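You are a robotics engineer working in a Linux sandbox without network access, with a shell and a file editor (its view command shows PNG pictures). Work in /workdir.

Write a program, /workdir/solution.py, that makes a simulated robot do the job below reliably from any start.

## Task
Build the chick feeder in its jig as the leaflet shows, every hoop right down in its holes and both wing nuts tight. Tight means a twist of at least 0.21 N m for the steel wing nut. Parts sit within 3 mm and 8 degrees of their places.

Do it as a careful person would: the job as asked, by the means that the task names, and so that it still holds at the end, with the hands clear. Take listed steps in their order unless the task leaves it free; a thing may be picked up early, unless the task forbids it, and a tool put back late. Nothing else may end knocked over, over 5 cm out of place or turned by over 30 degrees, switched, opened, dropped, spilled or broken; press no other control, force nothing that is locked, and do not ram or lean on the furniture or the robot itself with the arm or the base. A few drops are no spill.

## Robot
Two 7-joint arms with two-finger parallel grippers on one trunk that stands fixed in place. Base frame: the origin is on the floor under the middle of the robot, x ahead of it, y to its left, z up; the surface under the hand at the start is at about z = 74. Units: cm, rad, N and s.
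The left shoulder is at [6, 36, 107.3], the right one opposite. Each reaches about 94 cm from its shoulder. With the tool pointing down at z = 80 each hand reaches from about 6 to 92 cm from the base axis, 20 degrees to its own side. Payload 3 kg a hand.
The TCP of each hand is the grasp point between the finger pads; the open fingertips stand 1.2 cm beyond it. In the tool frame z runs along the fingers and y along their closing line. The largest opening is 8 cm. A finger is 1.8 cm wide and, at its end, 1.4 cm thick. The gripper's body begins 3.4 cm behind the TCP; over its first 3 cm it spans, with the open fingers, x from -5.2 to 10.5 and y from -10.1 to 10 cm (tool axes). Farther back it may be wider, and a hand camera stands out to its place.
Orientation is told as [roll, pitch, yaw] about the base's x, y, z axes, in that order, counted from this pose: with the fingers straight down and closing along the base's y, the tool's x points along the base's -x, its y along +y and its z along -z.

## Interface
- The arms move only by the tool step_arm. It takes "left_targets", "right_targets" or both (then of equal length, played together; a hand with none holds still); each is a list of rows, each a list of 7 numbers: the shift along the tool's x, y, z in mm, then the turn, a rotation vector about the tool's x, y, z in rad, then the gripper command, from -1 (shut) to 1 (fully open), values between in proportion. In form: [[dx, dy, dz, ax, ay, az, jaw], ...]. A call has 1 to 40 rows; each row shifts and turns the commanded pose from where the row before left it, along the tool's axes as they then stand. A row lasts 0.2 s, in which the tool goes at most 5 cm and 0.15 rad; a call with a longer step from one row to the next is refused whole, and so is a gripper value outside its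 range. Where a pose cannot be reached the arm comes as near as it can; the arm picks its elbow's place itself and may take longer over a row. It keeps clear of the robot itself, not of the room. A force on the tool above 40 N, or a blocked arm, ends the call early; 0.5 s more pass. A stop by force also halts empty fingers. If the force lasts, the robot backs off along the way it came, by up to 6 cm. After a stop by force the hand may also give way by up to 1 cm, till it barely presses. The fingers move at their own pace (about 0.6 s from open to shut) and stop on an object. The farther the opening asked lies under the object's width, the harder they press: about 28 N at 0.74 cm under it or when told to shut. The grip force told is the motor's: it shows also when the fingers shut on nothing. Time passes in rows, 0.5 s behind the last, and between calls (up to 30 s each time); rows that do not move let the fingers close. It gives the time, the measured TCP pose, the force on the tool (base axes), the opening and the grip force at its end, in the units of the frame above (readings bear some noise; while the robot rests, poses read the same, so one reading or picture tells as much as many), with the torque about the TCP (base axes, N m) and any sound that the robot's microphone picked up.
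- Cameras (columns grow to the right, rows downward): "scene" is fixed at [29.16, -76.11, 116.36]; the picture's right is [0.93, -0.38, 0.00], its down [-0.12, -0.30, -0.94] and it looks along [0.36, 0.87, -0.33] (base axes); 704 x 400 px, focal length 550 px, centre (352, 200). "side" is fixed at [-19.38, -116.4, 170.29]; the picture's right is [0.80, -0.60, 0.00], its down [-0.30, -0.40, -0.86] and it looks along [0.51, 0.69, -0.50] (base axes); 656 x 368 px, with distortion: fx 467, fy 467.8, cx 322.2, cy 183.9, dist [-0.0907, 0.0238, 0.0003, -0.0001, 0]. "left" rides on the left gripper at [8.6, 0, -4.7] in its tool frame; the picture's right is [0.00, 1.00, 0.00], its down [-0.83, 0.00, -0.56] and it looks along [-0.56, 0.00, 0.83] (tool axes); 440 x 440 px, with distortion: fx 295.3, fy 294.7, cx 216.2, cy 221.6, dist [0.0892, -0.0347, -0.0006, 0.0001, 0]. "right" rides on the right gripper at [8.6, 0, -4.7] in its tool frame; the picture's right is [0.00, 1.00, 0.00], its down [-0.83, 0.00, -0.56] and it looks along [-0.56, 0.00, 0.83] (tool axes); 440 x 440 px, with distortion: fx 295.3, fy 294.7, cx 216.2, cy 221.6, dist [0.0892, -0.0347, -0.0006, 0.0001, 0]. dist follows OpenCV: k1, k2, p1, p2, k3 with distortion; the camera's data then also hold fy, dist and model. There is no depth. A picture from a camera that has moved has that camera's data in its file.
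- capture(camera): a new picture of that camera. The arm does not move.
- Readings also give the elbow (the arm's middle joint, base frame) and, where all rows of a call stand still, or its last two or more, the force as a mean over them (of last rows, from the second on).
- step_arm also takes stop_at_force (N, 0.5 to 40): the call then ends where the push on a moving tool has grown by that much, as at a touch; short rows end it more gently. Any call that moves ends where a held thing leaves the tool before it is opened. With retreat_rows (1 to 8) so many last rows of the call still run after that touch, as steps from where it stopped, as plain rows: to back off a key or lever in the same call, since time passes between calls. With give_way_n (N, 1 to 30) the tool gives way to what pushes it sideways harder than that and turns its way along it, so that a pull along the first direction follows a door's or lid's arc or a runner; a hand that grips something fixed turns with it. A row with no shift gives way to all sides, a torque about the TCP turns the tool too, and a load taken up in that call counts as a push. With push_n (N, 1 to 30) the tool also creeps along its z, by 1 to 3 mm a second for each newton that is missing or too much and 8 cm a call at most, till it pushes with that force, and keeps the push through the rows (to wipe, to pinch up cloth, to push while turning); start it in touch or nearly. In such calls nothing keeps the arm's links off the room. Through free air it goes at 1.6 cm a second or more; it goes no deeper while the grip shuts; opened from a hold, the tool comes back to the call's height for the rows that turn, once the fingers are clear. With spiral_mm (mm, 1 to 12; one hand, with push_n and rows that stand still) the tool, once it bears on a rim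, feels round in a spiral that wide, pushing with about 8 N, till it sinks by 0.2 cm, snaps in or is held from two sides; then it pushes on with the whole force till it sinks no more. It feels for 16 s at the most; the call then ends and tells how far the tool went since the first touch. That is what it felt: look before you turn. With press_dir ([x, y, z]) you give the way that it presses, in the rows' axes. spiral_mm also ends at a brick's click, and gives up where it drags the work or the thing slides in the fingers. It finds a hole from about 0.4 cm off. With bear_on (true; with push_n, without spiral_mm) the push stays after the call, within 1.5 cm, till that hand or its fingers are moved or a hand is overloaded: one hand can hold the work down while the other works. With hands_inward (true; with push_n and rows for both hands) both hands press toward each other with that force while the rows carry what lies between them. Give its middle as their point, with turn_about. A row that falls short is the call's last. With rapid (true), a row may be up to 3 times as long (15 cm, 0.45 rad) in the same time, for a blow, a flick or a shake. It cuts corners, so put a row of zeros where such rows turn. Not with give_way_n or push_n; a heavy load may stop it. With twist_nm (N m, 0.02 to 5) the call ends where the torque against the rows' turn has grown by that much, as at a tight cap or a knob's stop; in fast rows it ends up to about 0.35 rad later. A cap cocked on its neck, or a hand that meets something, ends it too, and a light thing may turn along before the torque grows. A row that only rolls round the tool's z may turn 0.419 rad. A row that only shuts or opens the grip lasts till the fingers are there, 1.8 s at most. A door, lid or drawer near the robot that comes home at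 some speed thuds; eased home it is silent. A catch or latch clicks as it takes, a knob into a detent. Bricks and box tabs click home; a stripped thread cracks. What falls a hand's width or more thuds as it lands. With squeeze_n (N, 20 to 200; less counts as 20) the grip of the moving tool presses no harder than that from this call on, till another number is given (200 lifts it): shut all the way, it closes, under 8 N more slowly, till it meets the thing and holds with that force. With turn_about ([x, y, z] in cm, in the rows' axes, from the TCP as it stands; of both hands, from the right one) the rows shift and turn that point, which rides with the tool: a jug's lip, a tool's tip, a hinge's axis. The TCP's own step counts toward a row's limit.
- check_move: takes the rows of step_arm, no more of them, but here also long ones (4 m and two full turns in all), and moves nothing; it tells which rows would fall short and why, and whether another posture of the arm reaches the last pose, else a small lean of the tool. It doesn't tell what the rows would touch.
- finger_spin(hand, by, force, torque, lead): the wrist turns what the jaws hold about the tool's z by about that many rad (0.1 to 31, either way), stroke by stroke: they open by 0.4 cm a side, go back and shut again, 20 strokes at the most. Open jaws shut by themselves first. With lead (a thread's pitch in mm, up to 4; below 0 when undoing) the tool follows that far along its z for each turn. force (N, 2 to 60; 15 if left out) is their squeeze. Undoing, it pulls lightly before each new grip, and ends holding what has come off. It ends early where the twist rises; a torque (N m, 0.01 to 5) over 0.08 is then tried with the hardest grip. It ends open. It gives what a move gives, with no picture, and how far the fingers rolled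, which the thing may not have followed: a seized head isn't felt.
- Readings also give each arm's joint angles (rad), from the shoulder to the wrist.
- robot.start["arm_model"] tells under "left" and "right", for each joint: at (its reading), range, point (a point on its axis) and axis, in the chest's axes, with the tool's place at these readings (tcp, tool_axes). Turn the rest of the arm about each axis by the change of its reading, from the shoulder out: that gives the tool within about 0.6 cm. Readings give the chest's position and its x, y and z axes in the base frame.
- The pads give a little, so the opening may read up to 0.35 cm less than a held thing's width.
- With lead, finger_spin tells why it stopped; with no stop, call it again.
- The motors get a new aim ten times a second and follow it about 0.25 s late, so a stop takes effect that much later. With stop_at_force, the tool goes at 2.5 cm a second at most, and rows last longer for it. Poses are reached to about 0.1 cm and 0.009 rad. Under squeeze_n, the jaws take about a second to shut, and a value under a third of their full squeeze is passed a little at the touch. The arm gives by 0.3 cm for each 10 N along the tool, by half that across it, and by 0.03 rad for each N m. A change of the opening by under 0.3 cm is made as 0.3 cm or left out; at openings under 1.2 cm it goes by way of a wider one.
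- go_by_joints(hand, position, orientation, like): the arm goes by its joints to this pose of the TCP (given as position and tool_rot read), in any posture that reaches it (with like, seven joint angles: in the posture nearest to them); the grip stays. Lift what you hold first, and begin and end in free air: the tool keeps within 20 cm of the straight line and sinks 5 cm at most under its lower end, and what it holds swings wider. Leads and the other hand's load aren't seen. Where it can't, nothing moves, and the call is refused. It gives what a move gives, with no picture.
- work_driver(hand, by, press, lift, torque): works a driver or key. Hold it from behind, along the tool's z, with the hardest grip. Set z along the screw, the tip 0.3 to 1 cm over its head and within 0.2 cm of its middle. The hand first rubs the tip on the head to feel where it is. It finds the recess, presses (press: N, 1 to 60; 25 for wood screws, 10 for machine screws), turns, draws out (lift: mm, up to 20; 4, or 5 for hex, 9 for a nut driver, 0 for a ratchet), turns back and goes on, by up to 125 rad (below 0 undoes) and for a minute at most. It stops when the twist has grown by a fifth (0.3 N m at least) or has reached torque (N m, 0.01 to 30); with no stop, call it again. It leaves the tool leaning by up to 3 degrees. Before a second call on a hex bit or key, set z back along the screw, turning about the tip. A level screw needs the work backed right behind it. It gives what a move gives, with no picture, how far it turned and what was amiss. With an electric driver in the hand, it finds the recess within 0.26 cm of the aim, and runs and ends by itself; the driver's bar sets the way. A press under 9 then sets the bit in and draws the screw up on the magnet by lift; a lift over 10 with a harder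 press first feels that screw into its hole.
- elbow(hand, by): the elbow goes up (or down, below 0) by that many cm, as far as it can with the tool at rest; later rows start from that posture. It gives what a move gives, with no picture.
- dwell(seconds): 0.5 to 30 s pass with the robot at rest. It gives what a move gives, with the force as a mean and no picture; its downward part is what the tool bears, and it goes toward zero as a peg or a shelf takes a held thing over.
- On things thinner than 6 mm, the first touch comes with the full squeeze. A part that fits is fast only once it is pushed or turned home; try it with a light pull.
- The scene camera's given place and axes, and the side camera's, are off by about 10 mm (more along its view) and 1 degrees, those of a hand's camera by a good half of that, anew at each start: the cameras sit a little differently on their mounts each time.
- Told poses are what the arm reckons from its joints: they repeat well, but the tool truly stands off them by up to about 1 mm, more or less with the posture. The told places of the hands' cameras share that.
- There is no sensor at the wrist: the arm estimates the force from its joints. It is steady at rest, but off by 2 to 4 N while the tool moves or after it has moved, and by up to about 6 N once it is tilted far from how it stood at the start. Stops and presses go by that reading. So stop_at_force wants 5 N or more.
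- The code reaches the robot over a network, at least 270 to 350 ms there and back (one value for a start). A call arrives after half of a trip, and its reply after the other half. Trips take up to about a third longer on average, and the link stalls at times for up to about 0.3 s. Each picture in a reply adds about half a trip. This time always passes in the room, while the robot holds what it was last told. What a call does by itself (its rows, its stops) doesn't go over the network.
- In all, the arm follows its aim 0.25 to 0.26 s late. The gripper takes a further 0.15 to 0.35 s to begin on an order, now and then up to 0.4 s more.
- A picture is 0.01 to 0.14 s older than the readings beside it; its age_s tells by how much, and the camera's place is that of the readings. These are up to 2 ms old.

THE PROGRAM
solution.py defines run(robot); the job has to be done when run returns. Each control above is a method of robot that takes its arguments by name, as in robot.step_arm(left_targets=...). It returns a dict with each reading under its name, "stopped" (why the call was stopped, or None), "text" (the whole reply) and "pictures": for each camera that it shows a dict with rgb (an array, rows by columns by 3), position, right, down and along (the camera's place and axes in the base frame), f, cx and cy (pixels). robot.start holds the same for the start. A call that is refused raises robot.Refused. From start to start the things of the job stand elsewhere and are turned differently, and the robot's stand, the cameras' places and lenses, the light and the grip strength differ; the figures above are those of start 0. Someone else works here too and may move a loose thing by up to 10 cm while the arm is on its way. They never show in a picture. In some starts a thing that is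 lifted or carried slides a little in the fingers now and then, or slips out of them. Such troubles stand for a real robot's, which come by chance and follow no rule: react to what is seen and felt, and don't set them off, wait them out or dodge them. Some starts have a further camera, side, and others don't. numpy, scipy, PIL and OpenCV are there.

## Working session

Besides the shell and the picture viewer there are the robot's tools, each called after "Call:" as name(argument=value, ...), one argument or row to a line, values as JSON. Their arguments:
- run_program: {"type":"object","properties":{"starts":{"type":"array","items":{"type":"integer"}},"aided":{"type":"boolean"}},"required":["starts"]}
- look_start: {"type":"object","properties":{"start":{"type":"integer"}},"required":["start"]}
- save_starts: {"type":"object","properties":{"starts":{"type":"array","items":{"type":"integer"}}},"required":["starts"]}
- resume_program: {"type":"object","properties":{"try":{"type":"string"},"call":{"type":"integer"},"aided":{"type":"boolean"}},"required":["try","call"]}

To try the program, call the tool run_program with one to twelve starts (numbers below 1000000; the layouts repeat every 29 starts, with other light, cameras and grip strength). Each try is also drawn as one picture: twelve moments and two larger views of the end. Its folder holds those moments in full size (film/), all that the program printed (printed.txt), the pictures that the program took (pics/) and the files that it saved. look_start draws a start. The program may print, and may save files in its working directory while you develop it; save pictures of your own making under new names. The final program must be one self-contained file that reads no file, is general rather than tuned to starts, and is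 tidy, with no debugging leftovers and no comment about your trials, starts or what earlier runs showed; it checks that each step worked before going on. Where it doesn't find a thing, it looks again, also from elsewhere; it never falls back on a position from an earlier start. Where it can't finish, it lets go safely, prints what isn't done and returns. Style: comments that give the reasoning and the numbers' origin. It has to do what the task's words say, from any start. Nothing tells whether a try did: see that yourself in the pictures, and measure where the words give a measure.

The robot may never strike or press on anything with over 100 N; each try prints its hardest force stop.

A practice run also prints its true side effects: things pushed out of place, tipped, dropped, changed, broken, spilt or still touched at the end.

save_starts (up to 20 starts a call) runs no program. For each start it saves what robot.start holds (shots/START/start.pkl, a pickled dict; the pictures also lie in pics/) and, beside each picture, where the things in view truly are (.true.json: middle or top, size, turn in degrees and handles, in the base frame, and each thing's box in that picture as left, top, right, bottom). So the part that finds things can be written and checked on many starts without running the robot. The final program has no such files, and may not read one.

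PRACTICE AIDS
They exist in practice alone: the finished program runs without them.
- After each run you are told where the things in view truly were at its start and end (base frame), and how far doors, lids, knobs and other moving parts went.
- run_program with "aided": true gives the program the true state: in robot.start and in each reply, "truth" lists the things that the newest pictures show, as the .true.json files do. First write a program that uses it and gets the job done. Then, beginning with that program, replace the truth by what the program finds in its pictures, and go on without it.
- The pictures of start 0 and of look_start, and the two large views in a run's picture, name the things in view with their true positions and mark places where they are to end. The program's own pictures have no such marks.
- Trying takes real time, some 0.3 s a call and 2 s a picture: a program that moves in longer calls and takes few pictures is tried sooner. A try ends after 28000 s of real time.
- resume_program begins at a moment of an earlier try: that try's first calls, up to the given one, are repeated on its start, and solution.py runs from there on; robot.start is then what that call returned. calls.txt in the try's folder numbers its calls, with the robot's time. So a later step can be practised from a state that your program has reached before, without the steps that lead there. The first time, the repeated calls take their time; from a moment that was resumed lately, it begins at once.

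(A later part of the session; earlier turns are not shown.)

```bash
cd /workdir; cat src/57_lost.py; cat src/55_search.py
```

```text
# ------------------------------------------------ finding a thing that has fallen

def without_known(bench, thing, view):
    """A copy of a picture in which the edges of all other known things are wiped out."""
    blockers, others = bench.blockers([thing]), bench.standing([thing])
    wiped = covered(view, [t for t in others if t.name == "leaflet"], 1).astype(np.uint8)
    for other in others:
        edges = Outline(other.part.outline, *(cuboid(low, high, 0.12) for _, low, high in other.part.solids(other.pose)))
        for pixel in edge_profiles(view, edges.placed(other.pose), 1, blockers)[1]:
            cv2.circle(wiped, tuple(np.round(pixel).astype(int)), 3, 1, -1)
    view = copy.copy(view)
    view.gradients = [g * (1 - wiped[..., None]) for g in view.gradients]
    return view


def straight_edges(view):
    """The unit rays [segment, end] to the ends of the straight edges in a picture."""
    found = []
    for image in (90 * view.bright, 150 * view.hue[..., 0]):
        lines = cv2.createLineSegmentDetector().detect(np.clip(image - np.median(image) + 128, 0, 255).astype(np.uint8))[0]
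        found += [] if lines is None else list(lines.reshape(-1, 2, 2))
    ends = np.reshape([line for line in found if norm(line[1] - line[0]) > 14 and view.shows(line.mean(0))], (-1, 2, 2))
    return view.rays(ends)


def edges_in_space(views, longest):
    """Pairs of ends of the straight edges that two pictures have in common."""
    found = []
    for (one, rays), (other, others) in itertools.combinations([(view.cam.p, straight_edges(view)) for view in views], 2):
        # Each edge spans a plane with its camera, and the other camera's rays are cut with that.
        normals, crossing = (unit(np.cross(r[:, 0], r[:, 1])) for r in (rays, others))
        i, j = np.nonzero(np.abs(normals @ crossing.T) < np.cos(np.radians(8)))
        cut = lambda eye, r, at, n: eye + r * ((n @ (at - eye))[:, None] / (r * n[:, None]).sum(2))[..., None]
        ends = np.concatenate([cut(one, rays[i], other, crossing[j]), cut(other, others[j], one, normals[i])], 1)
        along = (ends * unit(ends[:, 1] - ends[:, 0])[:, None]).sum(2)
        shared = np.minimum(along[:, 1], along[:, 2:].max(1)) - np.maximum(along[:, 0], along[:, 2:].min(1))
        length = np.ptp(along, axis=1)
        good = np.flatnonzero((shared > 0.4 * length) & (length > 0.3 * longest) & (length < longest + 1))
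        found.append(np.stack([ends[good, along[good].argmin(1)], ends[good, along[good].argmax(1)]], 1))
    return np.vstack(found)


def edge_score(views, points, along, faces=None):
    """How well each of many outlines [outline, point] lies on the pictures' edges, within about two pixels."""
    total = 0
    for view in views:
        pixels = view.project(points)
        way = view.project(points + 0.02 * along) - pixels
        direction = np.round(np.arctan2(way[..., 1], way[..., 0]) / np.pi * DIRECTIONS).astype(int) % DIRECTIONS
        shown = view.shows(pixels)
        u, v = np.moveaxis(np.round(pixels).astype(int) * shown[..., None], -1, 0)
        facing = np.ones_like(shown) if faces is None else (faces * (view.cam.p - points)[..., None, :]).sum(-1).max(-1) >= 0
        total = total + (view.edge_nearness[direction, v, u] * (shown & facing)).sum(-1) / facing.sum(-1)
    return total / len(views)


def best_placed(views, outline, axes, places, count, apart):
    """Of many poses, given by axes and places, those few that fit best and differ from one another."""
    rows = outline.rows[np.linspace(0, len(outline.rows) - 1, 70).astype(int), :12].reshape(-1, 4, 3)
    scores = [np.zeros(0)]
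    for first in range(0, len(axes), 4000):
        placed = np.einsum("nij,mkj->nmki", axes[first:first + 4000], rows, optimize=True)
        scores.append(edge_score(views, placed[:, :, 0] + places[first:first + 4000, None], placed[:, :, 1], placed[:, :, 2:]))
    scores, best = np.concatenate(scores), []
    for i in np.argsort(-scores)[:60 * count]:
        pose = Pose(places[i], axes[i])
        if len(best) < count and all(cKDTree(other(outline.points)).query(pose(rows[:, 0]))[0].mean() > apart for other in best):
            best.append(pose)
    return best


def along_edges(segments, spine):
    """Axes and places of all the poses in which a part's straight edge (two ends) covers one of some segments."""
    frame = lambda way: Rotation.align_vectors([way], [X])[0].as_matrix()
    rolls, length = np.array([turn(X, roll) for roll in range(0, 360, 8)]), norm(spine[1] - spine[0])
    axes, places = [np.zeros((0, 3, 3))], [np.zeros((0, 3))]
    for start, end in [*segments, *segments[:, ::-1]]:
        spare, way = length - norm(end - start), unit(end - start)
        for back in np.arange(min(spare, 0), max(spare, 0) + 0.2, 0.4) if spare > -1 else ():
            axes.append(frame(way) @ rolls @ frame(spine[1] - spine[0]).T)
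            places.append(start - back * way - axes[-1] @ spine[0])
    return np.vstack(axes), np.vstack(places)


# For each kind, straight edges of which at least one shows however it lies; those that its symmetry repeats are left out.
SPINES = {"partition": [[[-2.7, 0, 0], [2.7, 0, 0]], [[2.7, 0, 0], [2.7, 0, -PARTITION_HEIGHT]]],
          "bracket": [[[UPRIGHT, y, 0], end] for y in (-2, 2) for end in ([UPRIGHT, y, 11], [1.83, y, 0])],
          "bar": [[[-12, BAR_HALF, BAR_HALF], [12, BAR_HALF, BAR_HALF]]]}


def fit_freely(bench, thing, views, wiped, guess):
    """(merit, pose) for a thing that may lie any way near a guess, in some pictures and their wiped copies."""
    part, blockers = thing.part, bench.blockers([thing])
    boxes, middle = (lambda pose: part.solids(pose) + blockers), Pose(part.centre)
    pose, _ = fit_outline(wiped, part.outline, lambda v: (guess @ middle).nudged(v) @ middle.inv(),
                          np.array([0.4, 0.4, 0.4, 0.1, 0.1, 0.1]), (6, 4, 3, 2, 1.5), boxes)
    # Edges that a known thing could explain count half; and the colour tells it from the seams between the planks.
    share, count = support(views + wiped, part.outline.placed(pose), boxes(pose))
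    colour = np.mean([view.sample(view.material("red" if part is BAR else "steel"), pose(part.cloud)[None]) for view in views])
    return share * min(count / (0.5 * len(views) * len(part.outline.points)), 1) + 0.15 * min(float(colour), 0), pose


def seek(bench, thing, views, near, reach, likely):
    """Pairs (merit, pose), the best first, for a thing that lies anyhow within some cm of a place, or in a likely pose."""
    wiped = [without_known(bench, thing, view) for view in views]
    guesses = [pose for pose in likely if norm((pose(thing.part.centre) - near)[:2]) < reach]
    if thing.name in SPINES and len(views) > 1:
        spines, chosen = np.array(SPINES[thing.name], float), []
        segments = edges_in_space(views, norm(spines[:, 1] - spines[:, 0]).max())
        heights = segments[..., 2] - bench.height
        segments = segments[(heights.min(1) > -0.4) & (heights.max(1) < 22) & (norm((segments.mean(1) - near)[:, :2]) < reach)]
        ways = segments[:, 1] - segments[:, 0]
        merit = edge_score(wiped, np.linspace(segments[:, 0], segments[:, 1], 16, axis=1), unit(ways)[:, None]) * norm(ways) ** 0.5
        for segment in segments[np.argsort(-merit)]:
            if len(chosen) < 60 and all(min(norm(segment - other).max(), norm(segment[::-1] - other).max()) > 0.5 for other in chosen):
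                chosen.append(segment)
        axes, places = map(np.vstack, zip(*(along_edges(np.reshape(chosen, (-1, 2, 3)), spine) for spine in spines)))
        above = (axes[:, 2] @ thing.part.cloud[::7].T).min(1) + places[:, 2] > bench.height - 0.6
        guesses += best_placed(wiped, thing.part.outline, axes[above], places[above], 16, 0.4)
    fits = []
    for _ in range(3):                   # the best one may have caught on the wrong edges, so it is shaken twice
        fits = sorted(fits + [fit_freely(bench, thing, views, wiped, guess) for guess in guesses], key=lambda fit: -fit[0])
        guesses = [pose.shifted(k * way) for _, pose in fits[:1] for way in pose.R.T for k in (-0.8, 0.8)]
    note(f"seek {[(round(fit[0], 2), *np.round(fit[1](thing.part.centre)).astype(int).tolist()) for fit in fits[:4]]}")
    return fits


# Axes all round, a sixteenth of a turn apart, for a part that is the same after half a turn about its z.
TUMBLED = [turn(Z, yaw) @ turn(X, tilt) @ turn(Z, spin) for tilt in np.linspace(0, 180, 9) for spin in np.arange(0, 180, 22.5)
           for yaw in np.linspace(0, 360, max(round(16 * np.sin(np.radians(tilt))), 1), endpoint=False)]


def comb(bench, thing, views, middle, reach, step=0.15):
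    """The best (merit, pose) for a small thing that lies anyhow within a reach (x, y, z) of a place."""
    part, blockers, wiped = thing.part, bench.blockers([thing]), [without_known(bench, thing, view) for view in views]
    outline, centre = part.outline.where(np.flatnonzero(part.outline.radius == 0)[::2]), part.centre
    cells, rim = np.ceil(np.divide(reach, step)).astype(int), int(norm(outline.points - centre).max() / step) + 1
    grid = middle + step * (np.moveaxis(np.indices(2 * (cells + rim) + 1), 0, -1) - cells - rim)
    # Each picture's edges are spread through space once; a pose's score is then a sum of shifted blocks.
    spaces = []
    for view in wiped:
        pixels = view.project(grid)
        shown = view.shows(pixels) & ~hidden(grid.reshape(-1, 3), view.cam.p, blockers).reshape(grid.shape[:3])
        u, v = np.moveaxis(np.round(pixels).astype(int) * shown[..., None], -1, 0)
        spaces.append(np.ascontiguousarray(np.int16(100 * view.edge_nearness)[:, v, u] * shown))
    found = []
    for axes in TUMBLED:
        pose = Pose(middle - axes @ centre, axes)
        placed, total, count = outline.placed(pose), np.zeros(2 * cells + 1, np.int16), 20
        for view, space in zip(views, spaces):
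            index, _, normal, _, _ = edge_profiles(view, placed, 1, part.solids(pose))
            directions = np.round(np.arctan2(normal[:, 0], -normal[:, 1]) / np.pi * DIRECTIONS).astype(int) % DIRECTIONS
            for direction, corner in zip(directions, np.round((placed.points[index] - middle) / step).astype(int) + rim):
                total += space[(direction, *map(slice, corner, corner + total.shape))]
            count += len(index)
        found.append((total.max() / count, pose.shifted(step * (np.unravel_index(total.argmax(), total.shape) - cells))))
    fits = [fit_freely(bench, thing, views, wiped, guess) for _, guess in sorted(found, key=lambda match: -match[0])[:12]]
    note(f"comb {max(f[0] for f in found):.0f} {[round(fit[0], 2) for fit in fits]}")
    return max(fits, key=lambda fit: fit[0])

# ------------------------------------------------------ searching for things

CELL = 0.4                               # of the search grid
WORK_AREA = (30, 96), (-60, 52)          # what the arms reach of the bench


def sheet(half_x, half_y, z, step=1.0):
    return patch(Pose([0, 0, z]), half_x, half_y, step).reshape(-1, 3)


def fence(half_x, half_y, z, step=1.0):
    """Points along a rectangle's sides."""
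    corners = np.array([[-1, -1, 1], [1, -1, 1], [1, 1, 1], [-1, 1, 1], [-1, -1, 1]]) * [half_x, half_y, z]
    return np.vstack([edge(a, b, spacing=step).points for a, b in zip(corners, corners[1:])])


def up_the_leaflet(xs, heights):
    return np.array([[x, z * np.tan(np.radians(LEAFLET_LEAN)), z] for x in xs for z in heights])


# For each kind: its material, points that should show it, points that should not, and the yaws to try.
LOOKS = {
    "leaflet": ("paper", up_the_leaflet(np.linspace(-20.3, 20.3, 15), (0.8, 3)),
                np.vstack([up_the_leaflet(np.linspace(-20, 20, 15), [-0.8]),
                           up_the_leaflet((-22.5, -21.8, 21.8, 22.5), (0, 0.8, 3))]), np.arange(-130, -49, 2)),
    "rack": ("pine", sheet(12.6, 4.2, 1.8, 1.4), fence(13.8, 5.6, 1.8), np.arange(0, 180, 3)),
    "block": ("pine", sheet(3.3, 3.3, 2, 1.1), fence(4.9, 4.4, 2), np.arange(0, 180, 6)),
    "bar": ("red", sheet(11.6, 0.4, 1.2, 0.4)[::2], fence(13, 1.9, 1.2), np.arange(0, 180, 2)),
    "bracket": ("steel", np.vstack([sheet(2.4, 1.6, 0.2, 0.8) - 1.2 * X,
                                    [[UPRIGHT, y, z] for y in (-1.4, -0.5, 0.5, 1.4) for z in (2, 5, 8, 10.5)]]),
                np.vstack([[[2.5, y, 0.2] for y in np.linspace(-2, 2, 7)],
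                           [[x, y, 0.2] for x in np.linspace(-2, 2, 6) for y in (-2.6, 2.6)],
                           [[UPRIGHT, y, z] for y in (-2.7, 2.7) for z in (5, 8, 10.5)]]), np.arange(0, 360, 6)),
    "nut": ("steel", sheet(0.8, 0.4, 1, 0.4), fence(2.2, 1.8, 1, 0.8), np.arange(0, 180, 30)),
}


def covered(view, things, grow=3):
    """A mask of the pixels in which known things or the fingers show."""
    mask = np.zeros(view.bright.shape, np.uint8)
    for thing in things:
        solids = thing.part.boxes if thing.part.opaque else [(thing.part.cloud.min(0), thing.part.cloud.max(0))]
        for low, high in solids:
            points = thing.pose(np.vstack([cuboid(low, high, 1.5).points, box_corners(np.array([low]), np.array([high]))[0]]))
            seen = view.cam.inv()(points)
            points = points[np.abs(seen[:, :2]).max(1) < 1.3 * seen[:, 2]]   # as far out as the lens's model holds
            if len(points) > 2:
                cv2.fillConvexPoly(mask, cv2.convexHull(np.round(view.project(points)).astype(np.int32)), 1)
    mask = cv2.dilate(mask, np.ones((2 * grow + 1,) * 2))
    return (mask > 0) | ~view.shows(np.indices(mask.shape)[::-1].transpose(1, 2, 0), 1)


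def candidates(views, kind, known, height, area=WORK_AREA, count=4):
    """The best few (score, flat pose) at which the pictures' colours look like a thing of some kind."""
    material, inside, outside, yaws = LOOKS[kind]
    rim = int(np.abs(np.vstack([inside, outside])[:, :2]).max() * 1.1 / CELL) + 4
    xs, ys = (np.arange(low - rim * CELL, high + rim * CELL, CELL) for low, high in area)
    seen = [(~covered(view, known)).astype(np.float32) for view in views]
    images = [np.dstack([view.material(material) * clear, clear]) for view, clear in zip(views, seen)]
    maps = {}
    for z in set(np.r_[inside[:, 2], outside[:, 2]]):
        grid = np.stack(np.meshgrid(xs, ys, [height + z], indexing="ij"), -1)[:, :, 0]
        total = sum(view.sample(image, grid) for view, image in zip(views, images))
        # What no picture shows counts as rather not of that material.
        maps[z] = (total[..., 0] - 0.4 * np.maximum(1 - total[..., 1], 0)) / np.maximum(total[..., 1], 1)
    best = np.full((len(xs) - 2 * rim, len(ys) - 2 * rim), -np.inf, np.float32)
    best_yaw = np.zeros_like(best)
    for yaw in yaws:
        score = np.zeros_like(best)
        for points, weight in ((inside, 0.5 / len(inside)), (outside, -0.5 / len(outside))):
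            cells = np.round(points @ turn(Z, yaw).T / CELL).astype(int) + rim
            for (i, j, _), z in zip(cells, points[:, 2]):
                score += weight * maps[z][i:i + len(best), j:j + best.shape[1]]
        best_yaw[score > best] = yaw
        best = np.maximum(best, score)
    found = []
    for _ in range(count):
        i, j = np.unravel_index(best.argmax(), best.shape)
        found.append((float(best[i, j]), flat([xs[i + rim], ys[j + rim], height], best_yaw[i, j])))
        best[max(i - 5, 0):i + 6, max(j - 5, 0):j + 6] = -np.inf
    return found


def best_fit(views, outline, guesses, solids, blockers):
    """Of several rough poses (score, pose), the one that fits colours and edges best: (merit, pose)."""
    fits = []
    for score, guess in guesses:
        pose, share = fit_outline(views, outline, sliding(guess), np.array([0.5, 0.5, 4]), (7, 4, 2),
                                  lambda pose: solids(pose) + blockers)
        fits.append((min(score, 0.8) + share - 1 if score > 0.2 else -1, pose))
    return max(fits, key=lambda fit: fit[0])


def recognise(bench, views, kind, area=WORK_AREA):
    """The pose of the thing of some kind that shows best beside the known ones, or None."""
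    guesses = candidates(views, kind, bench.standing(), bench.height, area, 8 if kind == "nut" else 3)
    if kind == "nut":
        # Too small for more than its place from afar.  Grey patches on the bench's far edge are less likely.
        score, pose = max(guesses, key=lambda guess: guess[0] - 0.3 * (norm(guess[1].p[:2]) > 88))
        return pose if score > 0.35 else None
    if kind == "leaflet":
        guesses = [(score, pose @ Pose([0, 0, 0], turn(X, -LEAFLET_LEAN))) for score, pose in guesses]
    elif kind == "bar":
        guesses = [(score, pose.shifted(BAR_HALF * Z)) for score, pose in guesses]
    elif kind == "block":                # nearly square, so its colours leave a quarter turn open
        guesses += [(score, pose.turned(Z, 90, pose.p)) for score, pose in guesses]
    elif kind == "bracket":              # its upright may mirror the wood, so the colours leave open at which end it is
        guesses += [(score, pose.turned(Z, 180, pose(-1.22 * X))) for score, pose in guesses]
    merit, pose = best_fit(views, PARTS[kind].outline, guesses, PARTS[kind].solids, bench.blockers())
    return pose if merit >= -0.1 else None


def identify(bench, views, kind, area=WORK_AREA):
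    """Adds a thing of some kind to the bench, with all that stands in it.  False if the pictures show none."""
    pose = recognise(bench, views, kind, area)
    if pose:
        thing = bench.add(kind, PARTS[kind], pose)
        if kind in STOCK:
            take_stock(bench, views, thing)
    return bool(pose)


def take_stock(bench, views, holder):
    """Adds the hoops that stand in a rack, or the partitions in a block."""
    kind, places = STOCK[holder.name]
    part = PARTS[kind]
    for place in places:
        blockers = bench.blockers()
        for lean in (0, 12, -12) if kind == "hoop" else [0]:
            pose, share = fit_outline(views, part.outline, sliding(leaning(holder.pose @ place, lean)), np.array([0.1, 0.1, 0.5]),
                                      (4, 2), lambda pose: part.solids(pose) + blockers)
            if share > (0.6 if lean else 0.45):
                bench.add(kind, part, leaning(pose, 0)).holder = holder
                break


def overview(bench, hand, spots, distance=38):
    """Pictures of the bench around some spots (x, y, pitch), from high above all that stands on it."""
    views = []
    for x, y, pitch in spots:
        hand.jaw = 8.0
        bench.travel(hand, hand.within_reach(viewpoint(np.array([x, y, bench.height]), distance, 0, pitch)))
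        views.append(hand.look())
    return views


def nearest_hand(bench, place):
    return max(bench.hands, key=lambda hand: min(hand.slack(Pose(place + 8 * Z, down())), 8) - norm(hand.aim.p - place) / 8)


def close_looks(bench, hand, thing, target, count=2, nearest=15.0):
    """Pictures of a spot on a thing, from as near as there is room and from sides well apart."""
    cloud, blockers, options = bench.cloud(), bench.blockers([thing]), []
    for distance, yaw, pitch in itertools.product(nearest + np.array([0, 4, 8, 13]), range(-120, 121, 30), (-10, 5, 20, 35)):
        pose = viewpoint(target, distance, yaw, pitch)
        eye = pose(CAMERA_AT)
        if hand.slack(pose) > 1.5 and pose.p[2] > target[2] + 3:
            options.append((distance + abs(yaw) / 30 + abs(pitch - 5) / 10, pose, (eye - target) / distance))
    spot = target + [[0, 0, 0.5], [1.2, 0, 0], [-1.2, 0, 0], [0, 1.2, 0], [0, -1.2, 0]]
    spot = spot[[all(box_gaps(pose.inv()([point]), low[None], high[None])[0] > 0.4 for pose, low, high in blockers)
                 for point in spot]]
    views, taken = [], []
    for _, pose, way in sorted(options, key=lambda option: option[0]):
        if (all(way @ other < np.cos(np.radians(32)) for other in taken) and not hidden(spot, pose(CAMERA_AT), blockers).any()
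                and bench.room([pose], 8, cloud) > 0.8):
            hand.jaw = 8.0
            bench.travel(hand, pose)
            views.append(hand.look())
            taken.append(way)
            if len(views) == count:
                break
    return views


def match_shape(views, pieces, material, rests, centre, reach, known, step=0.06):
    """Slides the silhouette of some convex pieces over close pictures, for each of some poses that they may rest in.

    Returns (share, pose), the best first; the share of the silhouette that shows the material runs from -1 to 1.
    """
    middle = np.vstack(pieces).mean(0)
    size = 1.5 * norm(np.vstack(pieces) - middle).max()
    level = Pose(at_height(centre, np.mean([rest(middle)[2] for rest in rests])))
    grid, n = patch(level, reach + size, reach + size, step), int(size / step)
    maps = [view.sample(np.where(covered(view, known, 1), -0.1, view.material(material)).astype(np.float32), grid)
            for view in views]
    found = []
    for rest in rests:
        pose, total, area = rest.shifted(at_height(centre - rest(middle), 0)), 0, 0
        for view, seen in zip(views, maps):
            mask = np.zeros((2 * n + 1, 2 * n + 1), np.uint8)
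            for piece in pieces:
                way = pose(piece) - view.cam.p
                cast = view.cam.p + way * ((level.p[2] - view.cam.p[2]) / way[:, 2:]) - level.p
                cv2.fillConvexPoly(mask, cv2.convexHull(np.int32(16 * (cast[:, 1::-1] / step + n))), 1, shift=4)
            total, area = total + cv2.matchTemplate(seen, mask.astype(np.float32), cv2.TM_CCORR), area + int(mask.sum())
        i, j = np.unravel_index(total.argmax(), total.shape)
        found.append((total[i, j], total[i, j] / area, pose.shifted(grid[i + n, j + n] - level.p)))
    return [match[1:] for match in sorted(found, key=lambda match: -match[0])]


def surveys(bench):
    """Pictures of the whole bench; and if more are asked for, these and nearer ones."""
    views = []
    for distance, spots in ((38, ((48, 8, 22), (48, 33, 22), (74, 30, 26), (74, 6, 28), (76, 4, 4))),
                            (30, ((42, 2, 22), (42, 24, 22), (50, 46, 22), (66, 46, 22), (62, 26, 34),
                                  (80, 36, 22), (80, 18, 22), (78, 2, 26)))):
        for hand in bench.hands:
            views += overview(bench, hand, [(x, y * hand.sign, pitch) for x, y, pitch in spots], distance)
        yield views


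def survey(bench, missing):
    """Looks over the whole bench for things of some kinds.  Returns those that it does not find."""
    for views in surveys(bench):
        # Large things first: what they hide is then left out of the search for the small ones.
        missing = [kind for kind in missing if not identify(bench, views, kind)]
        if not missing:
            break
    return missing


def look_around(bench, place, reach):
    """Four pictures of the bench near a place, and the area (xs, ys) within a reach of it."""
    area = [np.clip([middle - reach, middle + reach], *limits) for middle, limits in zip(place, ((26, 96), (-66, 60)))]
    x, y = np.clip(place[:2], (40, -50), (76, 50))
    spots = (x, y - 8, 26), (x, y + 8, 26), (x + 3, y + 8, 4), (x + 3, y - 8, 4)
    return overview(bench, bench.left if y > 0 else bench.right, spots, 36), area
```

```bash
cd /workdir; cat src/60_handle.py
```

```text
# ------------------------------------------------- picking up and putting in

PAD = np.array([0, 0, 0.3])              # the middle of the pads, in the tool frame


def grip_at(point, yaw, pitch, cost=0.0, rest=Pose([0, 0, 0])):
    """A pair (cost, hold): a part's pose in the tool frame with the pads on one of its points.

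    The point and the hand's angles are given in a level frame, in which the part has the pose `rest`.
    """
    R = down(yaw, pitch)
    return cost + abs(pitch) / 8, Pose(point - R @ PAD, R).inv() @ rest


def grips(points, yaws, pitches):
    return [grip_at(np.array(point), yaw, pitch) for point, yaw, pitch in itertools.product(points, yaws, pitches)]


def pad_height(pitch):
    """How low the pads' middle may go over a level: their corners, 0.9 cm out and on, keep 1.5 mm off it."""
    return 0.15 + 0.9 * (np.cos(np.radians(pitch)) + abs(np.sin(np.radians(pitch))))


# Where to feel for a hole, around the place that the pictures give, in steps of the holes' play.
ALL_AROUND = [np.zeros(3)] * 2 + [0.09 * heading(60 * i) for i in range(6)] + [0.18 * heading(45 * i) for i in range(8)]
IN_LINE = [step * X + aside * Y for aside in (0, 0.08, -0.08) for step in (0, 0.11, -0.11, 0.22, -0.22, 0.33, -0.33)]


@dataclass
class Handling:
    grips: list
    opening: float                       # of the jaws as they come and go
    width: tuple                         # the least and most that the jaws read when shut on it
    entry: float = 0.0                   # height over its seat at which it first meets the trough
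    watched: bool = False                # seen edge-on by its own hand, so the other one has to look too
    lead: tuple = (0, 0, 2.0)            # from where it comes to the entry, in its own axes
    grounded: bool = False               # so low that the fingertips have to touch the bench
    level_view: bool = False             # seen from the side alone while held, so only its height can be measured


NUT_PITCH = -25                          # at the studs: the box on the hand's back then clears the bracket
HANDLING = {
    "partition": Handling(grips([[0, 0, -2.0]], (0, 180), (0, 8, -8, 16, -16)), 1.8, (0.04, 0.4), -FLOOR, True),
    # A hoop is taken at a bend: on its straight top it would swing between the pads.
    "hoop": Handling(grips([[x, 0, -0.55] for x in (-1.4, 1.4)], (0, 180), (0, 8, -8, 16, -16, 24, -24)),
                     1.4, (0.04, 0.55), 1.38, True),
    # The upright passes the trough's end wall by only 1 mm, so it comes down further out.
    "bracket": Handling(grips([[UPRIGHT, 0, SLOT_BOTTOM - 1.4]], (90, -90), [0])
                        + [grip_at(np.array([UPRIGHT, 0, SLOT_BOTTOM - 1]), yaw, pitch, 1.5) for yaw in (90, -90) for pitch in (10, -10, 20, -20)],
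                        4.0, (0.04, 0.45), STUD_TOP - END_PLATE, lead=(0.6, 0, 3.0)),
    # By its wing tips, which leaves its whole face in the camera's view.
    "nut": Handling(grips([[0, 0, 1.55]], (90, -90), [NUT_PITCH]), 4.2, (2.6, 3.3), 0.95, level_view=True),
    # Off its middle, toward the camera's side, the bar's near end stays in the picture.
    "bar": Handling([grip_at(np.array([k * x, 0, pad_height(pitch) + 0.05 - BAR_HALF]), yaw, pitch, x / 3)
                     for yaw, k in ((0, -1), (180, 1)) for x in (4.5, 6, 7.5, 9) for pitch in (0, 8, -8)],
                    3.0, (1.3, 1.95), BRACKET_HEIGHT - SLOT_BOTTOM + 0.65, True),
}


def either_way(pose):
    return [pose, pose.turned(Z, 180, pose.p)]


# For each place on the trough, from left to right, the poses in which a thing sits there equally well.
SEATS = {"partition": [either_way(flat([x, 0, FLOOR + PARTITION_HEIGHT], 90)) for x in (GUIDE, -GUIDE)],
         "hoop": [either_way(flat([x, 0, HOOP_DROP - HANDLING["hoop"].entry], 90)) for x in HOLES[::-2, 0]],
         "bracket": [[flat([STUD, 0, END_PLATE], 0)], [flat([-STUD, 0, END_PLATE], 180)]],
         "nut": [either_way(flat([x, 0, STUD_TOP - HANDLING["nut"].entry], 90)) for x in (STUD, -STUD)]}


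def way_out(tool):
    """The steepest way between the open jaws, scaled to rise by 1 cm."""
    way = Z - tool.R[2, 1] * tool.R[:, 1]
    return way / way[2]


def effort(bench, hand, tool, opening, cloud):
    """How hard it is for a hand to come down to a pose; infinite if it cannot."""
    if tool.R[2, 2] > -0.42 or abs(tool.R[2, 1]) > 0.72:   # pitched by over 65 degrees, or rolled by over 46
        return np.inf
    slack = min(hand.slack(tool), hand.slack(tool.shifted(7 * Z)))
    if slack < 0.7:
        return np.inf
    room = bench.room([tool.shifted(rise * way_out(tool)) for rise in (0, 2, 5)], opening, cloud)
    if room < -0.35:
        return np.inf
    # With its camera toward the robot a hand turns least; and its wrist should not lean out over other people's things.
    return (want(slack, 4, 0.5) + want(room, 1, 3) + abs(wrap(hand.split(tool)[0])) / 150
            + want(max(46, abs(tool.p[1])), abs(tool(-25 * Z)[1]), 0.1))


def ease(bench, pose, handling, hands, cloud):
    """The least effort with which one of some hands could take a thing at some pose."""
    return min((effort(bench, hand, pose @ hold.inv(), handling.opening, cloud) for hand in hands for _, hold in handling.grips),
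               default=np.inf)


def plan(bench, things, handling, targets, hands=None, touching=False):
    """The easiest (cost, hand, thing, hold, target) that takes one of some things to one of some (cost, pose), or None."""
    cloud, starts, best = bench.cloud(things if touching else ()), [], None
    for hand, thing, (cost, hold) in itertools.product(hands or bench.hands, things, handling.grips):
        tool = thing.pose @ hold.inv()
        cost += effort(bench, hand, tool, handling.opening, cloud) + norm(tool.p - SHOULDER[hand.side]) / 100
        if cost < np.inf:
            starts.append((cost, hand, thing, hold))
    for cost, hand, thing, hold in sorted(starts, key=lambda start: start[0]):
        cloud = bench.cloud([thing])
        for extra, target in targets:
            if best is None or cost + extra < best[0]:
                total = cost + extra + effort(bench, hand, target @ hold.inv(), handling.opening, cloud)
                if total < (best[0] if best else np.inf):
                    best = total, hand, thing, hold, target
    return best


def plan_seating(bench, things, seats, hands=None):
    """The easiest (hand, thing, hold, seat) that takes one of some things to one of some seats on the trough, or None."""
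    choice = plan(bench, things, HANDLING[things[0].name], [(0, bench.trough.pose @ seat) for seat in seats], hands)
    note(f"plan {things[0].name} {choice and (choice[1].side, round(choice[0], 1), np.round(choice[2].pose.p, 1))}")
    return choice and (*choice[1:4], bench.trough.pose.inv() @ choice[4])


def refit(bench, thing, views):
    """A standing thing's pose in close pictures, near the one it is thought to have; or None."""
    blockers, guess = bench.blockers([thing]), thing.pose
    boxes = lambda pose: thing.part.solids(pose) + blockers
    if thing.name == "hoop":
        guess = max((leaning(guess, lean) for lean in np.arange(-14, 15, 2)),
                    key=lambda pose: support(views, HOOP.outline.placed(pose), blockers, 3)[0])
    # Hoops and partitions lean in their slots; a nut turns about its axis even when it lies.
    lean, spin = {"hoop": (2, 0.01), "partition": (2, 0.01), "nut": (0.01, 6)}.get(thing.name, (0.01, 0.01))
    place = lambda v: sliding(guess)(v).nudged(np.radians([0, 0, 0, v[3], 0, v[4]])).shifted(v[5] * Z)
    pose, _ = fit_outline(views, thing.part.outline, place, np.array([0.3, 0.3, 2, lean, spin, 0.03]), (9, 5, 3, 2), boxes)
    # The newest picture that shows enough of it tells whether it is still there.
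    seen = [support([view], thing.part.outline.placed(pose), boxes(pose)) for view in views[::-1]]
    share, count = next((found for found in seen if found[1] >= 15), seen[0])
    note(f"refit {thing.name} {share:.2f} {count} moved {np.round(pose.p - thing.pose.p, 2)} {angle_between(pose.R, thing.pose.R):.1f}")
    if count < 15 and pose.p[2] > bench.height + 1.2 and thing.name == "nut":
        return thing.pose                # hidden behind a wall of the feeder; the jaws will tell
    return pose if share > 0.5 and count >= 8 else None


def resight(bench, thing, views):
    pose = refit(bench, thing, views)
    if pose is None:
        raise Mishap(thing, "is not where it was")
    thing.pose = pose


def level_with(pose, like):
    """A pose's place and heading, but tilted like another."""
    return Pose(pose.p, turn(Z, Rotation.from_matrix(pose.R @ like.R.T).as_rotvec(degrees=True)[2]) @ like.R)


def between_hoops(bench, hand, hoop, hold, views):
    """Where the jaws can come down around a hoop in the rack, in which it and its neighbour may lean by 13 degrees."""
    near = [refit(bench, t, views) or t.pose for t in bench.things
            if t.holder is hoop.holder and t is not hoop and norm(t.pose.p - hoop.pose.p) < 5]
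    cloud = np.vstack([pose(HOOP.cloud) for pose in [hoop.pose] + near])
    upright = leaning(hoop.pose, 0)
    tool = upright @ hold.inv()
    off = lambda pose: norm(pose(hold.p) - hoop.pose.p)
    around = max((pose for pose in (tool.shifted(aside * tool.R[:, 1]) for aside in np.arange(-1.6, 1.65, 0.1)) if off(pose) < 0.6),
                 key=lambda pose: min(bench.room([pose], hand.jaw, cloud), 1.2) - 0.5 * off(pose), default=tool)
    if near and bench.room([around], hand.jaw, cloud) < 0:
        # Two that lean together leave no gap for a finger, so the edge of a fingertip tips this one the other way.
        away = tool.R[:, 1] * np.sign((upright.p - leaning(near[0], 0).p) @ tool.R[:, 1])
        pads = hoop.pose.p + 0.9 * away + pad_height(np.degrees(np.arccos(-tool.R[2, 2]))) * Z
        hand.jaw = 0.0
        drag(bench, hand, Pose(pads - tool.R @ PAD, tool.R), away * (0.6 + (upright.p - hoop.pose.p) @ away), 0.2)
        raise Mishap(hoop, "leaned against its neighbour")
    return around


def take(bench, hand, thing, hold, handling):
    """Looks at a thing once more and shuts the jaws on it."""
    hand.jaw, views = handling.opening, []
    tool = thing.pose @ hold.inv()
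    out, cloud = way_out(tool), bench.cloud()
    above = tool.shifted((thing.top + 3.5 - tool.p[2]) * out)
    # A picture from the side gives what one along the jaws' plane cannot.
    sides = [above.shifted(3 * Z + k * 6 * above.R[:, 1]) for k in (-1, 1)] + [above.shifted(5 * Z)]
    aside = max(sides, key=lambda pose: min(hand.slack(pose), bench.room([pose], hand.jaw, cloud), 1.5))
    for pose in (aside, above):
        bench.travel(hand, pose)
        views.append(hand.look())
    resight(bench, thing, views)
    upright = leaning(thing.pose, 0) if thing.name == "hoop" else level_with(thing.pose, tool @ hold)
    tool = upright @ hold.inv()
    around = between_hoops(bench, hand, thing, hold, views) if thing.name == "hoop" and thing.holder else tool
    if (hand.move(around.shifted((above.p[2] - around.p[2]) * out)) or hand.move(around.shifted(0.7 * out), 0.5, stop_at_force=10)
            or hand.settle(tool.shifted(0.2 * handling.grounded * Z), out)):
        hand.move(above)
        raise Mishap(thing, "could not be reached without touching something")
    try:
        if norm(around.p - tool.p) < 0.4:
            resight(bench, thing, views + [hand.look()])
        else:
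            thing.pose = upright
        if handling.grounded:
            hand.press(tool.shifted(-0.35 * Z), 5, 0.05)
            note(f"ground {hand.pose.p[2] - tool.p[2]:.2f} {hand.force}")
        hand.grip(0)
        note(f"grip {hand.opening}")
        if not handling.width[0] < hand.opening < handling.width[1]:
            raise Mishap(thing, "was not between the jaws")
    except Mishap:
        hand.grip(handling.opening)
        hand.move(above)
        raise
    # The pads centre and square it; along them it stays where it stood.
    off = hand.pose.inv()(thing.pose(hold.inv()(PAD))) - PAD
    hand.held, hand.hold = thing, hold.shifted(off * [1, 0, 1])


def pick(bench, hand, thing, hold, handling):
    take(bench, hand, thing, hold, handling)
    hand.move(hand.aim.shifted(2 * Z), 0.4)


def let_go(bench, hand, opening):
    """Opens the jaws, at first only a little so that they do not fling the thing over, and leaves upward."""
    thing, hand.held = hand.held, None
    thing.pose = hand.pose @ hand.hold
    hand.grip(hand.opening + 0.5)
    hand.grip(opening)
    hand.move(hand.aim.shifted((thing.top + 3 - hand.aim.p[2]) * way_out(hand.aim)), 0.6)


def set_down(bench, hand, target, opening):
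    """Puts the held thing on the bench."""
    tool = target.shifted((hand.trough.p[2] - RIM - bench.height + 0.15) * Z) @ hand.hold.inv()
    bench.travel(hand, tool.shifted(2.5 * Z))
    hand.move(tool.shifted(1.0 * Z))
    hand.press(tool, 6)                  # it lands early if it has slid down between the pads
    let_go(bench, hand, opening)


def drag(bench, hand, tool, way, step):
    """Lays the fingertips on something, at a tool pose, and draws it along a way.  Returns False if nothing was there."""
    bench.travel(hand, tool.shifted(1.5 * Z))
    hand.move(tool.shifted(0.3 * Z), 0.4)
    touched = hand.press(tool.shifted(-0.35 * Z), 5, 0.05)
    note(f"drag {hand.side} {np.round(tool.p, 1)} {np.round(way, 2)} touch {bool(touched)} {hand.pose.p - tool.p} {hand.force}")
    if touched:
        hand.follow([hand.aim] * 3 + hand.line(hand.aim.shifted(way), step), push_n=6)
    note(f"    drawn {hand.pose.p - tool.p} {hand.force}")
    hand.move(hand.aim.shifted(1.5 * Z), 0.3)
    return touched


def draw_out(bench, bar):
    """Slides a bar that lies too near the leaflet or the feeder for the hand's wide body to where it can be taken."""
    cloud, targets = bench.cloud([bar]), []
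    low = cKDTree(cloud[cloud[:, 2] < bar.top + 1])
    for way in itertools.product((0, -5, 5, -10, 10), np.arange(-10, 10.5, 1)):
        way = bar.pose.R[:, :2] @ way
        gaps = [low.query(bar.pose(BAR.cloud) + share * way)[0].min() for share in np.linspace(0, 1, 8)]
        if min(gaps) >= min(gaps[0], 1.0):
            targets.append((ease(bench, bar.pose.shifted(way), HANDLING["bar"], bench.hands, cloud) + norm(way) / 4, bar.pose.shifted(way)))
    # Open jaws in line with it, a fingertip on either side of its middle, keep it from turning.
    handling = Handling([grip_at(np.array([x, 0, BAR_HALF + pad_height(pitch) - 0.15]), yaw, pitch, abs(x) / 2)
                         for x in (0, -3, 3) for yaw in (90, -90) for pitch in (0, 10, -10)], 8.0, ())
    choice = plan(bench, [bar], handling, [target for target in targets if target[0] < np.inf], touching=True)
    if choice is None:
        raise Trouble("no hand can get at the bar")
    _, hand, _, hold, target = choice
    hand.jaw = handling.opening
    resight(bench, bar, close_looks(bench, hand, bar, bar.pose.p, 1, 19))
    if not drag(bench, hand, bar.pose @ hold.inv(), target.p - bar.pose.p, 0.5):
        raise Mishap(bar, "was not under the fingers")
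    bar.pose = target
    return True


def beside_feeder(bench, thing):
    return np.vstack([bench.cloud([thing]), bench.trough.pose(FEEDER.cloud)])


def free_spots(bench, thing, rest, handling, hands, otherwise=np.inf):
    """Pairs (cost, flat pose) on the near half of the bench where one of some hands could take a resting thing.

    otherwise: the cost of a spot where they could not.
    """
    cloud, spots = beside_feeder(bench, thing), []
    size = norm(rest(thing.part.cloud)[:, :2]).max()
    for x, y in itertools.product((40, 45, 50, 58), range(-42, 43, 7)):
        space = norm(cloud[:, :2] - [x, y]).min() - size
        for yaw in range(0, 360, 45) if space > 3.3 else ():
            spot = flat([x, y, bench.height], yaw)
            cost = min(ease(bench, spot @ rest, handling, hands, cloud), otherwise)
            spots.append((cost + want(space, 11.3, 0.03) + norm(spot.p - thing.pose.p) / 15, spot))
    return sorted((spot for spot in spots if spot[0] < np.inf), key=lambda spot: spot[0])


def make_room(bench, thing):
    """Moves the nearest loose bracket away from a thing: so tall, it bars the hand's wide body.  False if there is none."""
    gap = lambda pose: norm((pose(UPRIGHT * X) - thing.middle)[:2])
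    handling, rest = HANDLING["bracket"], Pose(1.22 * X)
    for bracket in sorted((t for t in bench.things if t.name == "bracket" and t.seat is None and t is not thing), key=lambda t: gap(t.pose)):
        if gap(bracket.pose) < 17:
            targets = [(cost, spot @ rest) for cost, spot in free_spots(bench, bracket, rest, handling, bench.hands) if gap(spot @ rest) > 20]
            choice = plan(bench, [bracket], handling, targets)
            if choice:
                note(f"make room {bracket.pose.p} -> {choice[4].p}")
                pick(bench, choice[1], bracket, choice[3], handling)
                set_down(bench, choice[1], choice[4], handling.opening)
                return True
    return False


def put_aside(bench, hand):
    """Lays the held thing on a free spot of the bench, as it hangs in the jaws."""
    thing, cloud = hand.held, bench.cloud()
    now = hand.pose @ hand.hold
    rest = Pose(-at_height(now(thing.part.cloud).mean(0) - now.p, (now(thing.part.cloud) - now.p)[:, 2].min()), now.R)
    spots = [flat([x, y, bench.height], yaw) @ rest for x in (40, 46, 52) for y in range(-42, 43, 7) for yaw in range(0, 360, 45)]
    target = min(spots, key=lambda spot: effort(bench, hand, spot @ hand.hold.inv(), hand.opening + 2, cloud)
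                 + want(cKDTree(cloud).query(spot(thing.part.cloud))[0].min(), 8) + norm(spot.p - now.p) / 15)
    set_down(bench, hand, target, hand.opening + 2)


def watch_from(bench, hand, thing, seat):
    """Brings the other hand to where it sees a thing in its seat from the side; of a long thing, the near end."""
    other = bench.other(hand)
    target = hand.trough(seat.p - [9 * hand.sign * (thing.name == "bar"), 0, 1.5])
    cloud = np.vstack([bench.cloud(), hand.pose(HAND_CLOUD), hand.pose(HAND_CLOUD) - 4 * Z])
    poses = [viewpoint(target, distance, -other.sign * yaw, pitch) for distance in (28, 30, 33)
             for yaw, pitch in ((52, -26), (40, -24), (62, -20))]
    blockers = bench.blockers([bench.trough, thing])
    usable = [pose for pose in poses if other.slack(pose) > 2 and bench.room([pose], 8, cloud) > 0.2]
    if not usable:
        return None
    pose = min(usable, key=lambda pose: hidden(target + sheet(3, 2, 3), pose(CAMERA_AT), blockers).mean().round(1))
    if norm(pose.p - other.aim.p) > 4 or bench.room([other.aim], 8, cloud) < -0.5:
        other.jaw = 8.0
        bench.travel(other, pose, polite=False, within=8)   # the robot may keep it farther from the working arm
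    return other


def follow_trough(bench, hand, view, blockers):
    """Corrects this arm's idea of the trough, and of all that is built into it."""
    trough = locate_trough(view, hand.trough, blockers)
    if trough is not None:
        note(f"trough {hand.side} {np.round(trough.p - hand.trough.p, 2)} {trough.yaw - hand.trough.yaw:.2f}")
        hand.trough = trough
    for thing in bench.things:
        if thing.seat is not None:
            thing.pose = hand.trough @ thing.seat


def look_at_work(bench, hand, watcher):
    """Pictures from a hand over the trough and from the one that watches it, if any, in the first one's reckoning."""
    views = [hand.look()]
    around = bench.blockers([bench.trough])
    if hand.held:
        around += hand.held.part.solids(hand.pose @ hand.hold)
    if watcher:
        views.append(watcher.look(hand))
        follow_trough(bench, watcher, views[1], around)
    follow_trough(bench, hand, views[0], around)
    if watcher:
        # Both see the same trough, which takes out the difference between the two arms' reckoning.
        views[1].cam = hand.trough @ watcher.trough.inv() @ views[1].cam
    return views


def measure_hold(bench, hand, views, level_view):
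    """Finds from pictures how the held thing now sits in the jaws: it may have slid down, or swung about the pads."""
    part, blockers = hand.held.part, bench.blockers()
    boxes = lambda pose: part.solids(pose) + blockers
    before = hand.pose @ hand.hold
    usual = np.array([support([view], part.outline.placed(before), boxes(before))[1] for view in views])
    spread = np.array([1e-3, 0.02, 0.2, 0.5, 1e-2, 1e-2] if level_view else [0.2, 0.02, 0.2, 0.5, 3, 0.3])

    def slid(hold, x, y, drop, roll, pitch, yaw):
        R = Rotation.from_rotvec([roll, pitch, yaw], degrees=True).as_matrix()
        return hand.pose @ Pose(PAD + [x, y, 0] - R @ PAD, R) @ hold.shifted(-drop * hand.pose.R[2])

    def shown(pose, reach=1):
        # A pose gains nothing by hiding most of the thing from view.
        seen = np.array([support([view], part.outline.placed(pose), boxes(pose), reach) for view in views])
        return np.mean(seen[:, 0] * np.minimum(seen[:, 1] / (0.85 * usual + 1), 1))

    def fit(guess, reaches):
        hold = hand.pose.inv() @ guess
        pose, _ = fit_outline(views, part.outline, lambda v: slid(hold, *v), spread, reaches, boxes)
        # Of two that fit alike, the one that has moved less is the likelier.
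        return shown(pose) - 0.05 * np.tanh(norm(pose(part.cloud) - before(part.cloud)).mean()), pose

    fits = [fit(before, (6, 4, 2, 1.5))]
    for widest in [0] if level_view else (9, 36):
        guesses = [slid(hand.hold, 0, 0, drop, 0, swing, 0)
                   for drop in np.arange(-0.6, 2.5, 0.3) for swing in range(-widest, widest + 1, 3)]
        fits += [fit(guess, (4, 3, 2, 1.5)) for guess in sorted(guesses, key=lambda pose: -shown(pose, 3))[:3 + widest // 15]]
        share, pose = max(fits, key=lambda found: found[0])
        if share > 0.8:
            break
    change = before.inv() @ pose
    note(f"hold {hand.held.name} {share:.2f} {np.round(change.p, 2)} {np.round(Rotation.from_matrix(change.R).as_rotvec(degrees=True), 1)}")
    if share > 0.4:
        hand.hold = hand.pose.inv() @ pose


def feel_in(bench, hand, seat, handling, watcher):
    """Brings the held thing over its seat and lowers it; where it meets the rim, it tries again a little aside."""
    tool = lambda rise, aside=np.zeros(3): hand.trough @ seat.shifted(rise * Z + aside) @ hand.hold.inv()
    measure = lambda: measure_hold(bench, hand, look_at_work(bench, hand, watcher), handling.level_view)
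    hover, lead = handling.entry + 0.4, seat.R @ handling.lead
    measure()
    # If it has shifted in the jaws, the hand makes up for that while it is still high.
    if bench.room([tool(0), tool(hover)], hand.opening + 0.5, bench.cloud()) < -0.6 or hand.slack(tool(0)) < 0:
        return False
    hand.follow(hand.line(tool(hover, lead), 1.0) + hand.line(tool(hover + 0.5, lead * [1, 1, 0]), 1.0, tool(hover, lead)))
    for aside in IN_LINE if handling.level_view else ALL_AROUND:
        if hand.wound_up:
            break
        for _ in range(3):
            before = tool(hover)
            measure()
            hand.settle(tool(hover, aside))
            if norm(tool(hover).p - before.p) < 0.4:
                break
        stopped = hand.press(tool(handling.entry - 0.45, aside), 6)
        left = hand.pose.p[2] - tool(0).p[2]
        note(f"probe {aside} {bool(stopped)} {handling.entry - left:.2f} F {hand.force}")
        if left < handling.entry - 0.2:
            stopped = hand.press(tool(-0.25), 8, 0.15)
            left = hand.pose.p[2] - tool(0).p[2]
            note(f"home {bool(stopped)} {left:.2f} F {hand.force}")
            if left < 0.4:
                return True
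        hand.move(hand.aim.shifted((tool(hover + 0.3).p[2] - hand.aim.p[2]) * Z), 0.4)
    return False


def leave_in(bench, hand, seat, handling):
    """Lets go of the held thing in its seat."""
    thing = hand.held
    if thing.name == "hoop":
        # In the middle of its holes a hoop falls over by 7.5 degrees; tipped against their wall, 1 mm off, it stands.
        hand.move(hand.aim.shifted(0.4 * Z), 0.3)
        hand.move(hand.trough @ seat.turned(Y, 1.5, seat(-HOOP_DROP * Z)).shifted(0.08 * X) @ hand.hold.inv(), 0.25)
    let_go(bench, hand, min(handling.opening, 1.1) if thing.name == "hoop" else handling.opening)
    thing.holder, thing.seat, thing.pose = None, seat, hand.trough @ seat


def insert(bench, hand, seat, handling):
    """Puts the held thing into its seat on the trough, lets go and leaves upward."""
    thing = hand.held
    for _ in range(3):
        bench.travel(hand, hand.trough @ seat.shifted((handling.entry + 0.4) * Z + seat.R @ handling.lead) @ hand.hold.inv())
        watcher = watch_from(bench, hand, thing, seat) if handling.watched else None
        if feel_in(bench, hand, seat, handling, watcher):
            return leave_in(bench, hand, seat, handling)
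        if hand.twisted:
            bench.park(hand)
    put_aside(bench, hand)
    raise Mishap(thing, "would not go into its place")


def as_built(bench, hand, thing, views):
    """How a built-in thing sits, and the share of its outline that the pictures bear out."""
    seat, part, blockers = hand.trough @ thing.seat, thing.part, bench.blockers([thing])
    boxes = lambda pose: part.solids(pose) + blockers
    # A hoop may lean in its holes, a bracket turn about its stud, and the bar spin as it likes.
    guesses = {"hoop": [leaning(seat.shifted(0.7 * Z), angle).shifted(-0.7 * Z) for angle in range(-8, 9, 2)],
               "bracket": [seat @ flat([0, 0, 0], angle) for angle in range(-8, 9, 2)],
               "bar": [seat @ Pose([0, 0, 0], turn(X, angle)) for angle in range(-45, 45, 5)]}.get(thing.name, [seat])
    guess = max(guesses, key=lambda pose: support(views, part.outline.placed(pose), boxes(pose), 2)[0])
    pose, share = fit_outline(views, part.outline, lambda v: guess.nudged(np.r_[v[:3], np.radians(v[3:])]),
                              np.array([0.1, 0.1, 0.15, 1.5, 1.5, 1.5]), (6, 4, 2, 1.5), boxes)
    note(f"inspect {thing.name} {share:.2f} {np.round(seat.inv()(pose.p), 2)} {np.round(Rotation.from_matrix(seat.R.T @ pose.R).as_rotvec(degrees=True), 1)} {[(t['centre'], t['yaw'], t['tilt']) for t in truths(hand, thing.name) if norm(t['centre'] - pose(part.cloud.min(0) / 2 + part.cloud.max(0) / 2)) < 1.4]}")
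    return pose, share


def straighten(bench, thing, pose):
    """Takes hold of a built-in thing as it stands and sets it square in its seat."""
    handling, seat = HANDLING[thing.name], thing.seat
    thing.pose, thing.seat = pose, None
    note(f"straighten {thing.name}")
    choice = plan_seating(bench, [thing], [seat])
    try:
        if choice:
            hand, _, hold, _ = choice
            take(bench, hand, thing, hold, handling)
            look_at_work(bench, hand, None)
            hand.follow(hand.line(hand.trough @ seat.shifted(0.03 * Z) @ hand.hold.inv(), 0.15, twist=2.0), stop_at_force=15)
            leave_in(bench, hand, seat, handling)
    except Mishap as mishap:
        print(mishap)                    # the next look tells what has become of it
    thing.pose, thing.seat = bench.trough.pose @ seat, seat


def make_sure(bench, hand, thing, look):
    """Checks a built-in thing in the pictures that look() takes, and sets it right if need be.  False if it is not there."""
    # A hoop's lean is seen to at the end, so it is judged at its tips.
    # Bare steel shows 0.65 of its outline and more, the red bar 0.94.
    point, shift, angle, enough = {"hoop": (-HOOP_DROP * Z, 0.3, 10, 0.55), "bracket": (0 * Z, 0.3, 2.5, 0.55),
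                                   "partition": (-2.4 * Z, 0.3, 6, 0.55), "bar": (0 * Z, 0.4, 180, 0.8)}[thing.name]
    for _ in range(3):
        pose, share = as_built(bench, hand, thing, look())
        if share < enough + 0.1:         # perhaps only a poor point of view
            pose, share = as_built(bench, hand, thing, close_looks(bench, hand, thing, thing.middle, 3, 19))
        seat = hand.trough @ thing.seat
        if share < enough:
            return False
        if norm(pose(point) - seat(point)) < shift and angle_between(pose.R, seat.R) < angle:
            break
        straighten(bench, thing, pose)
    return True
```

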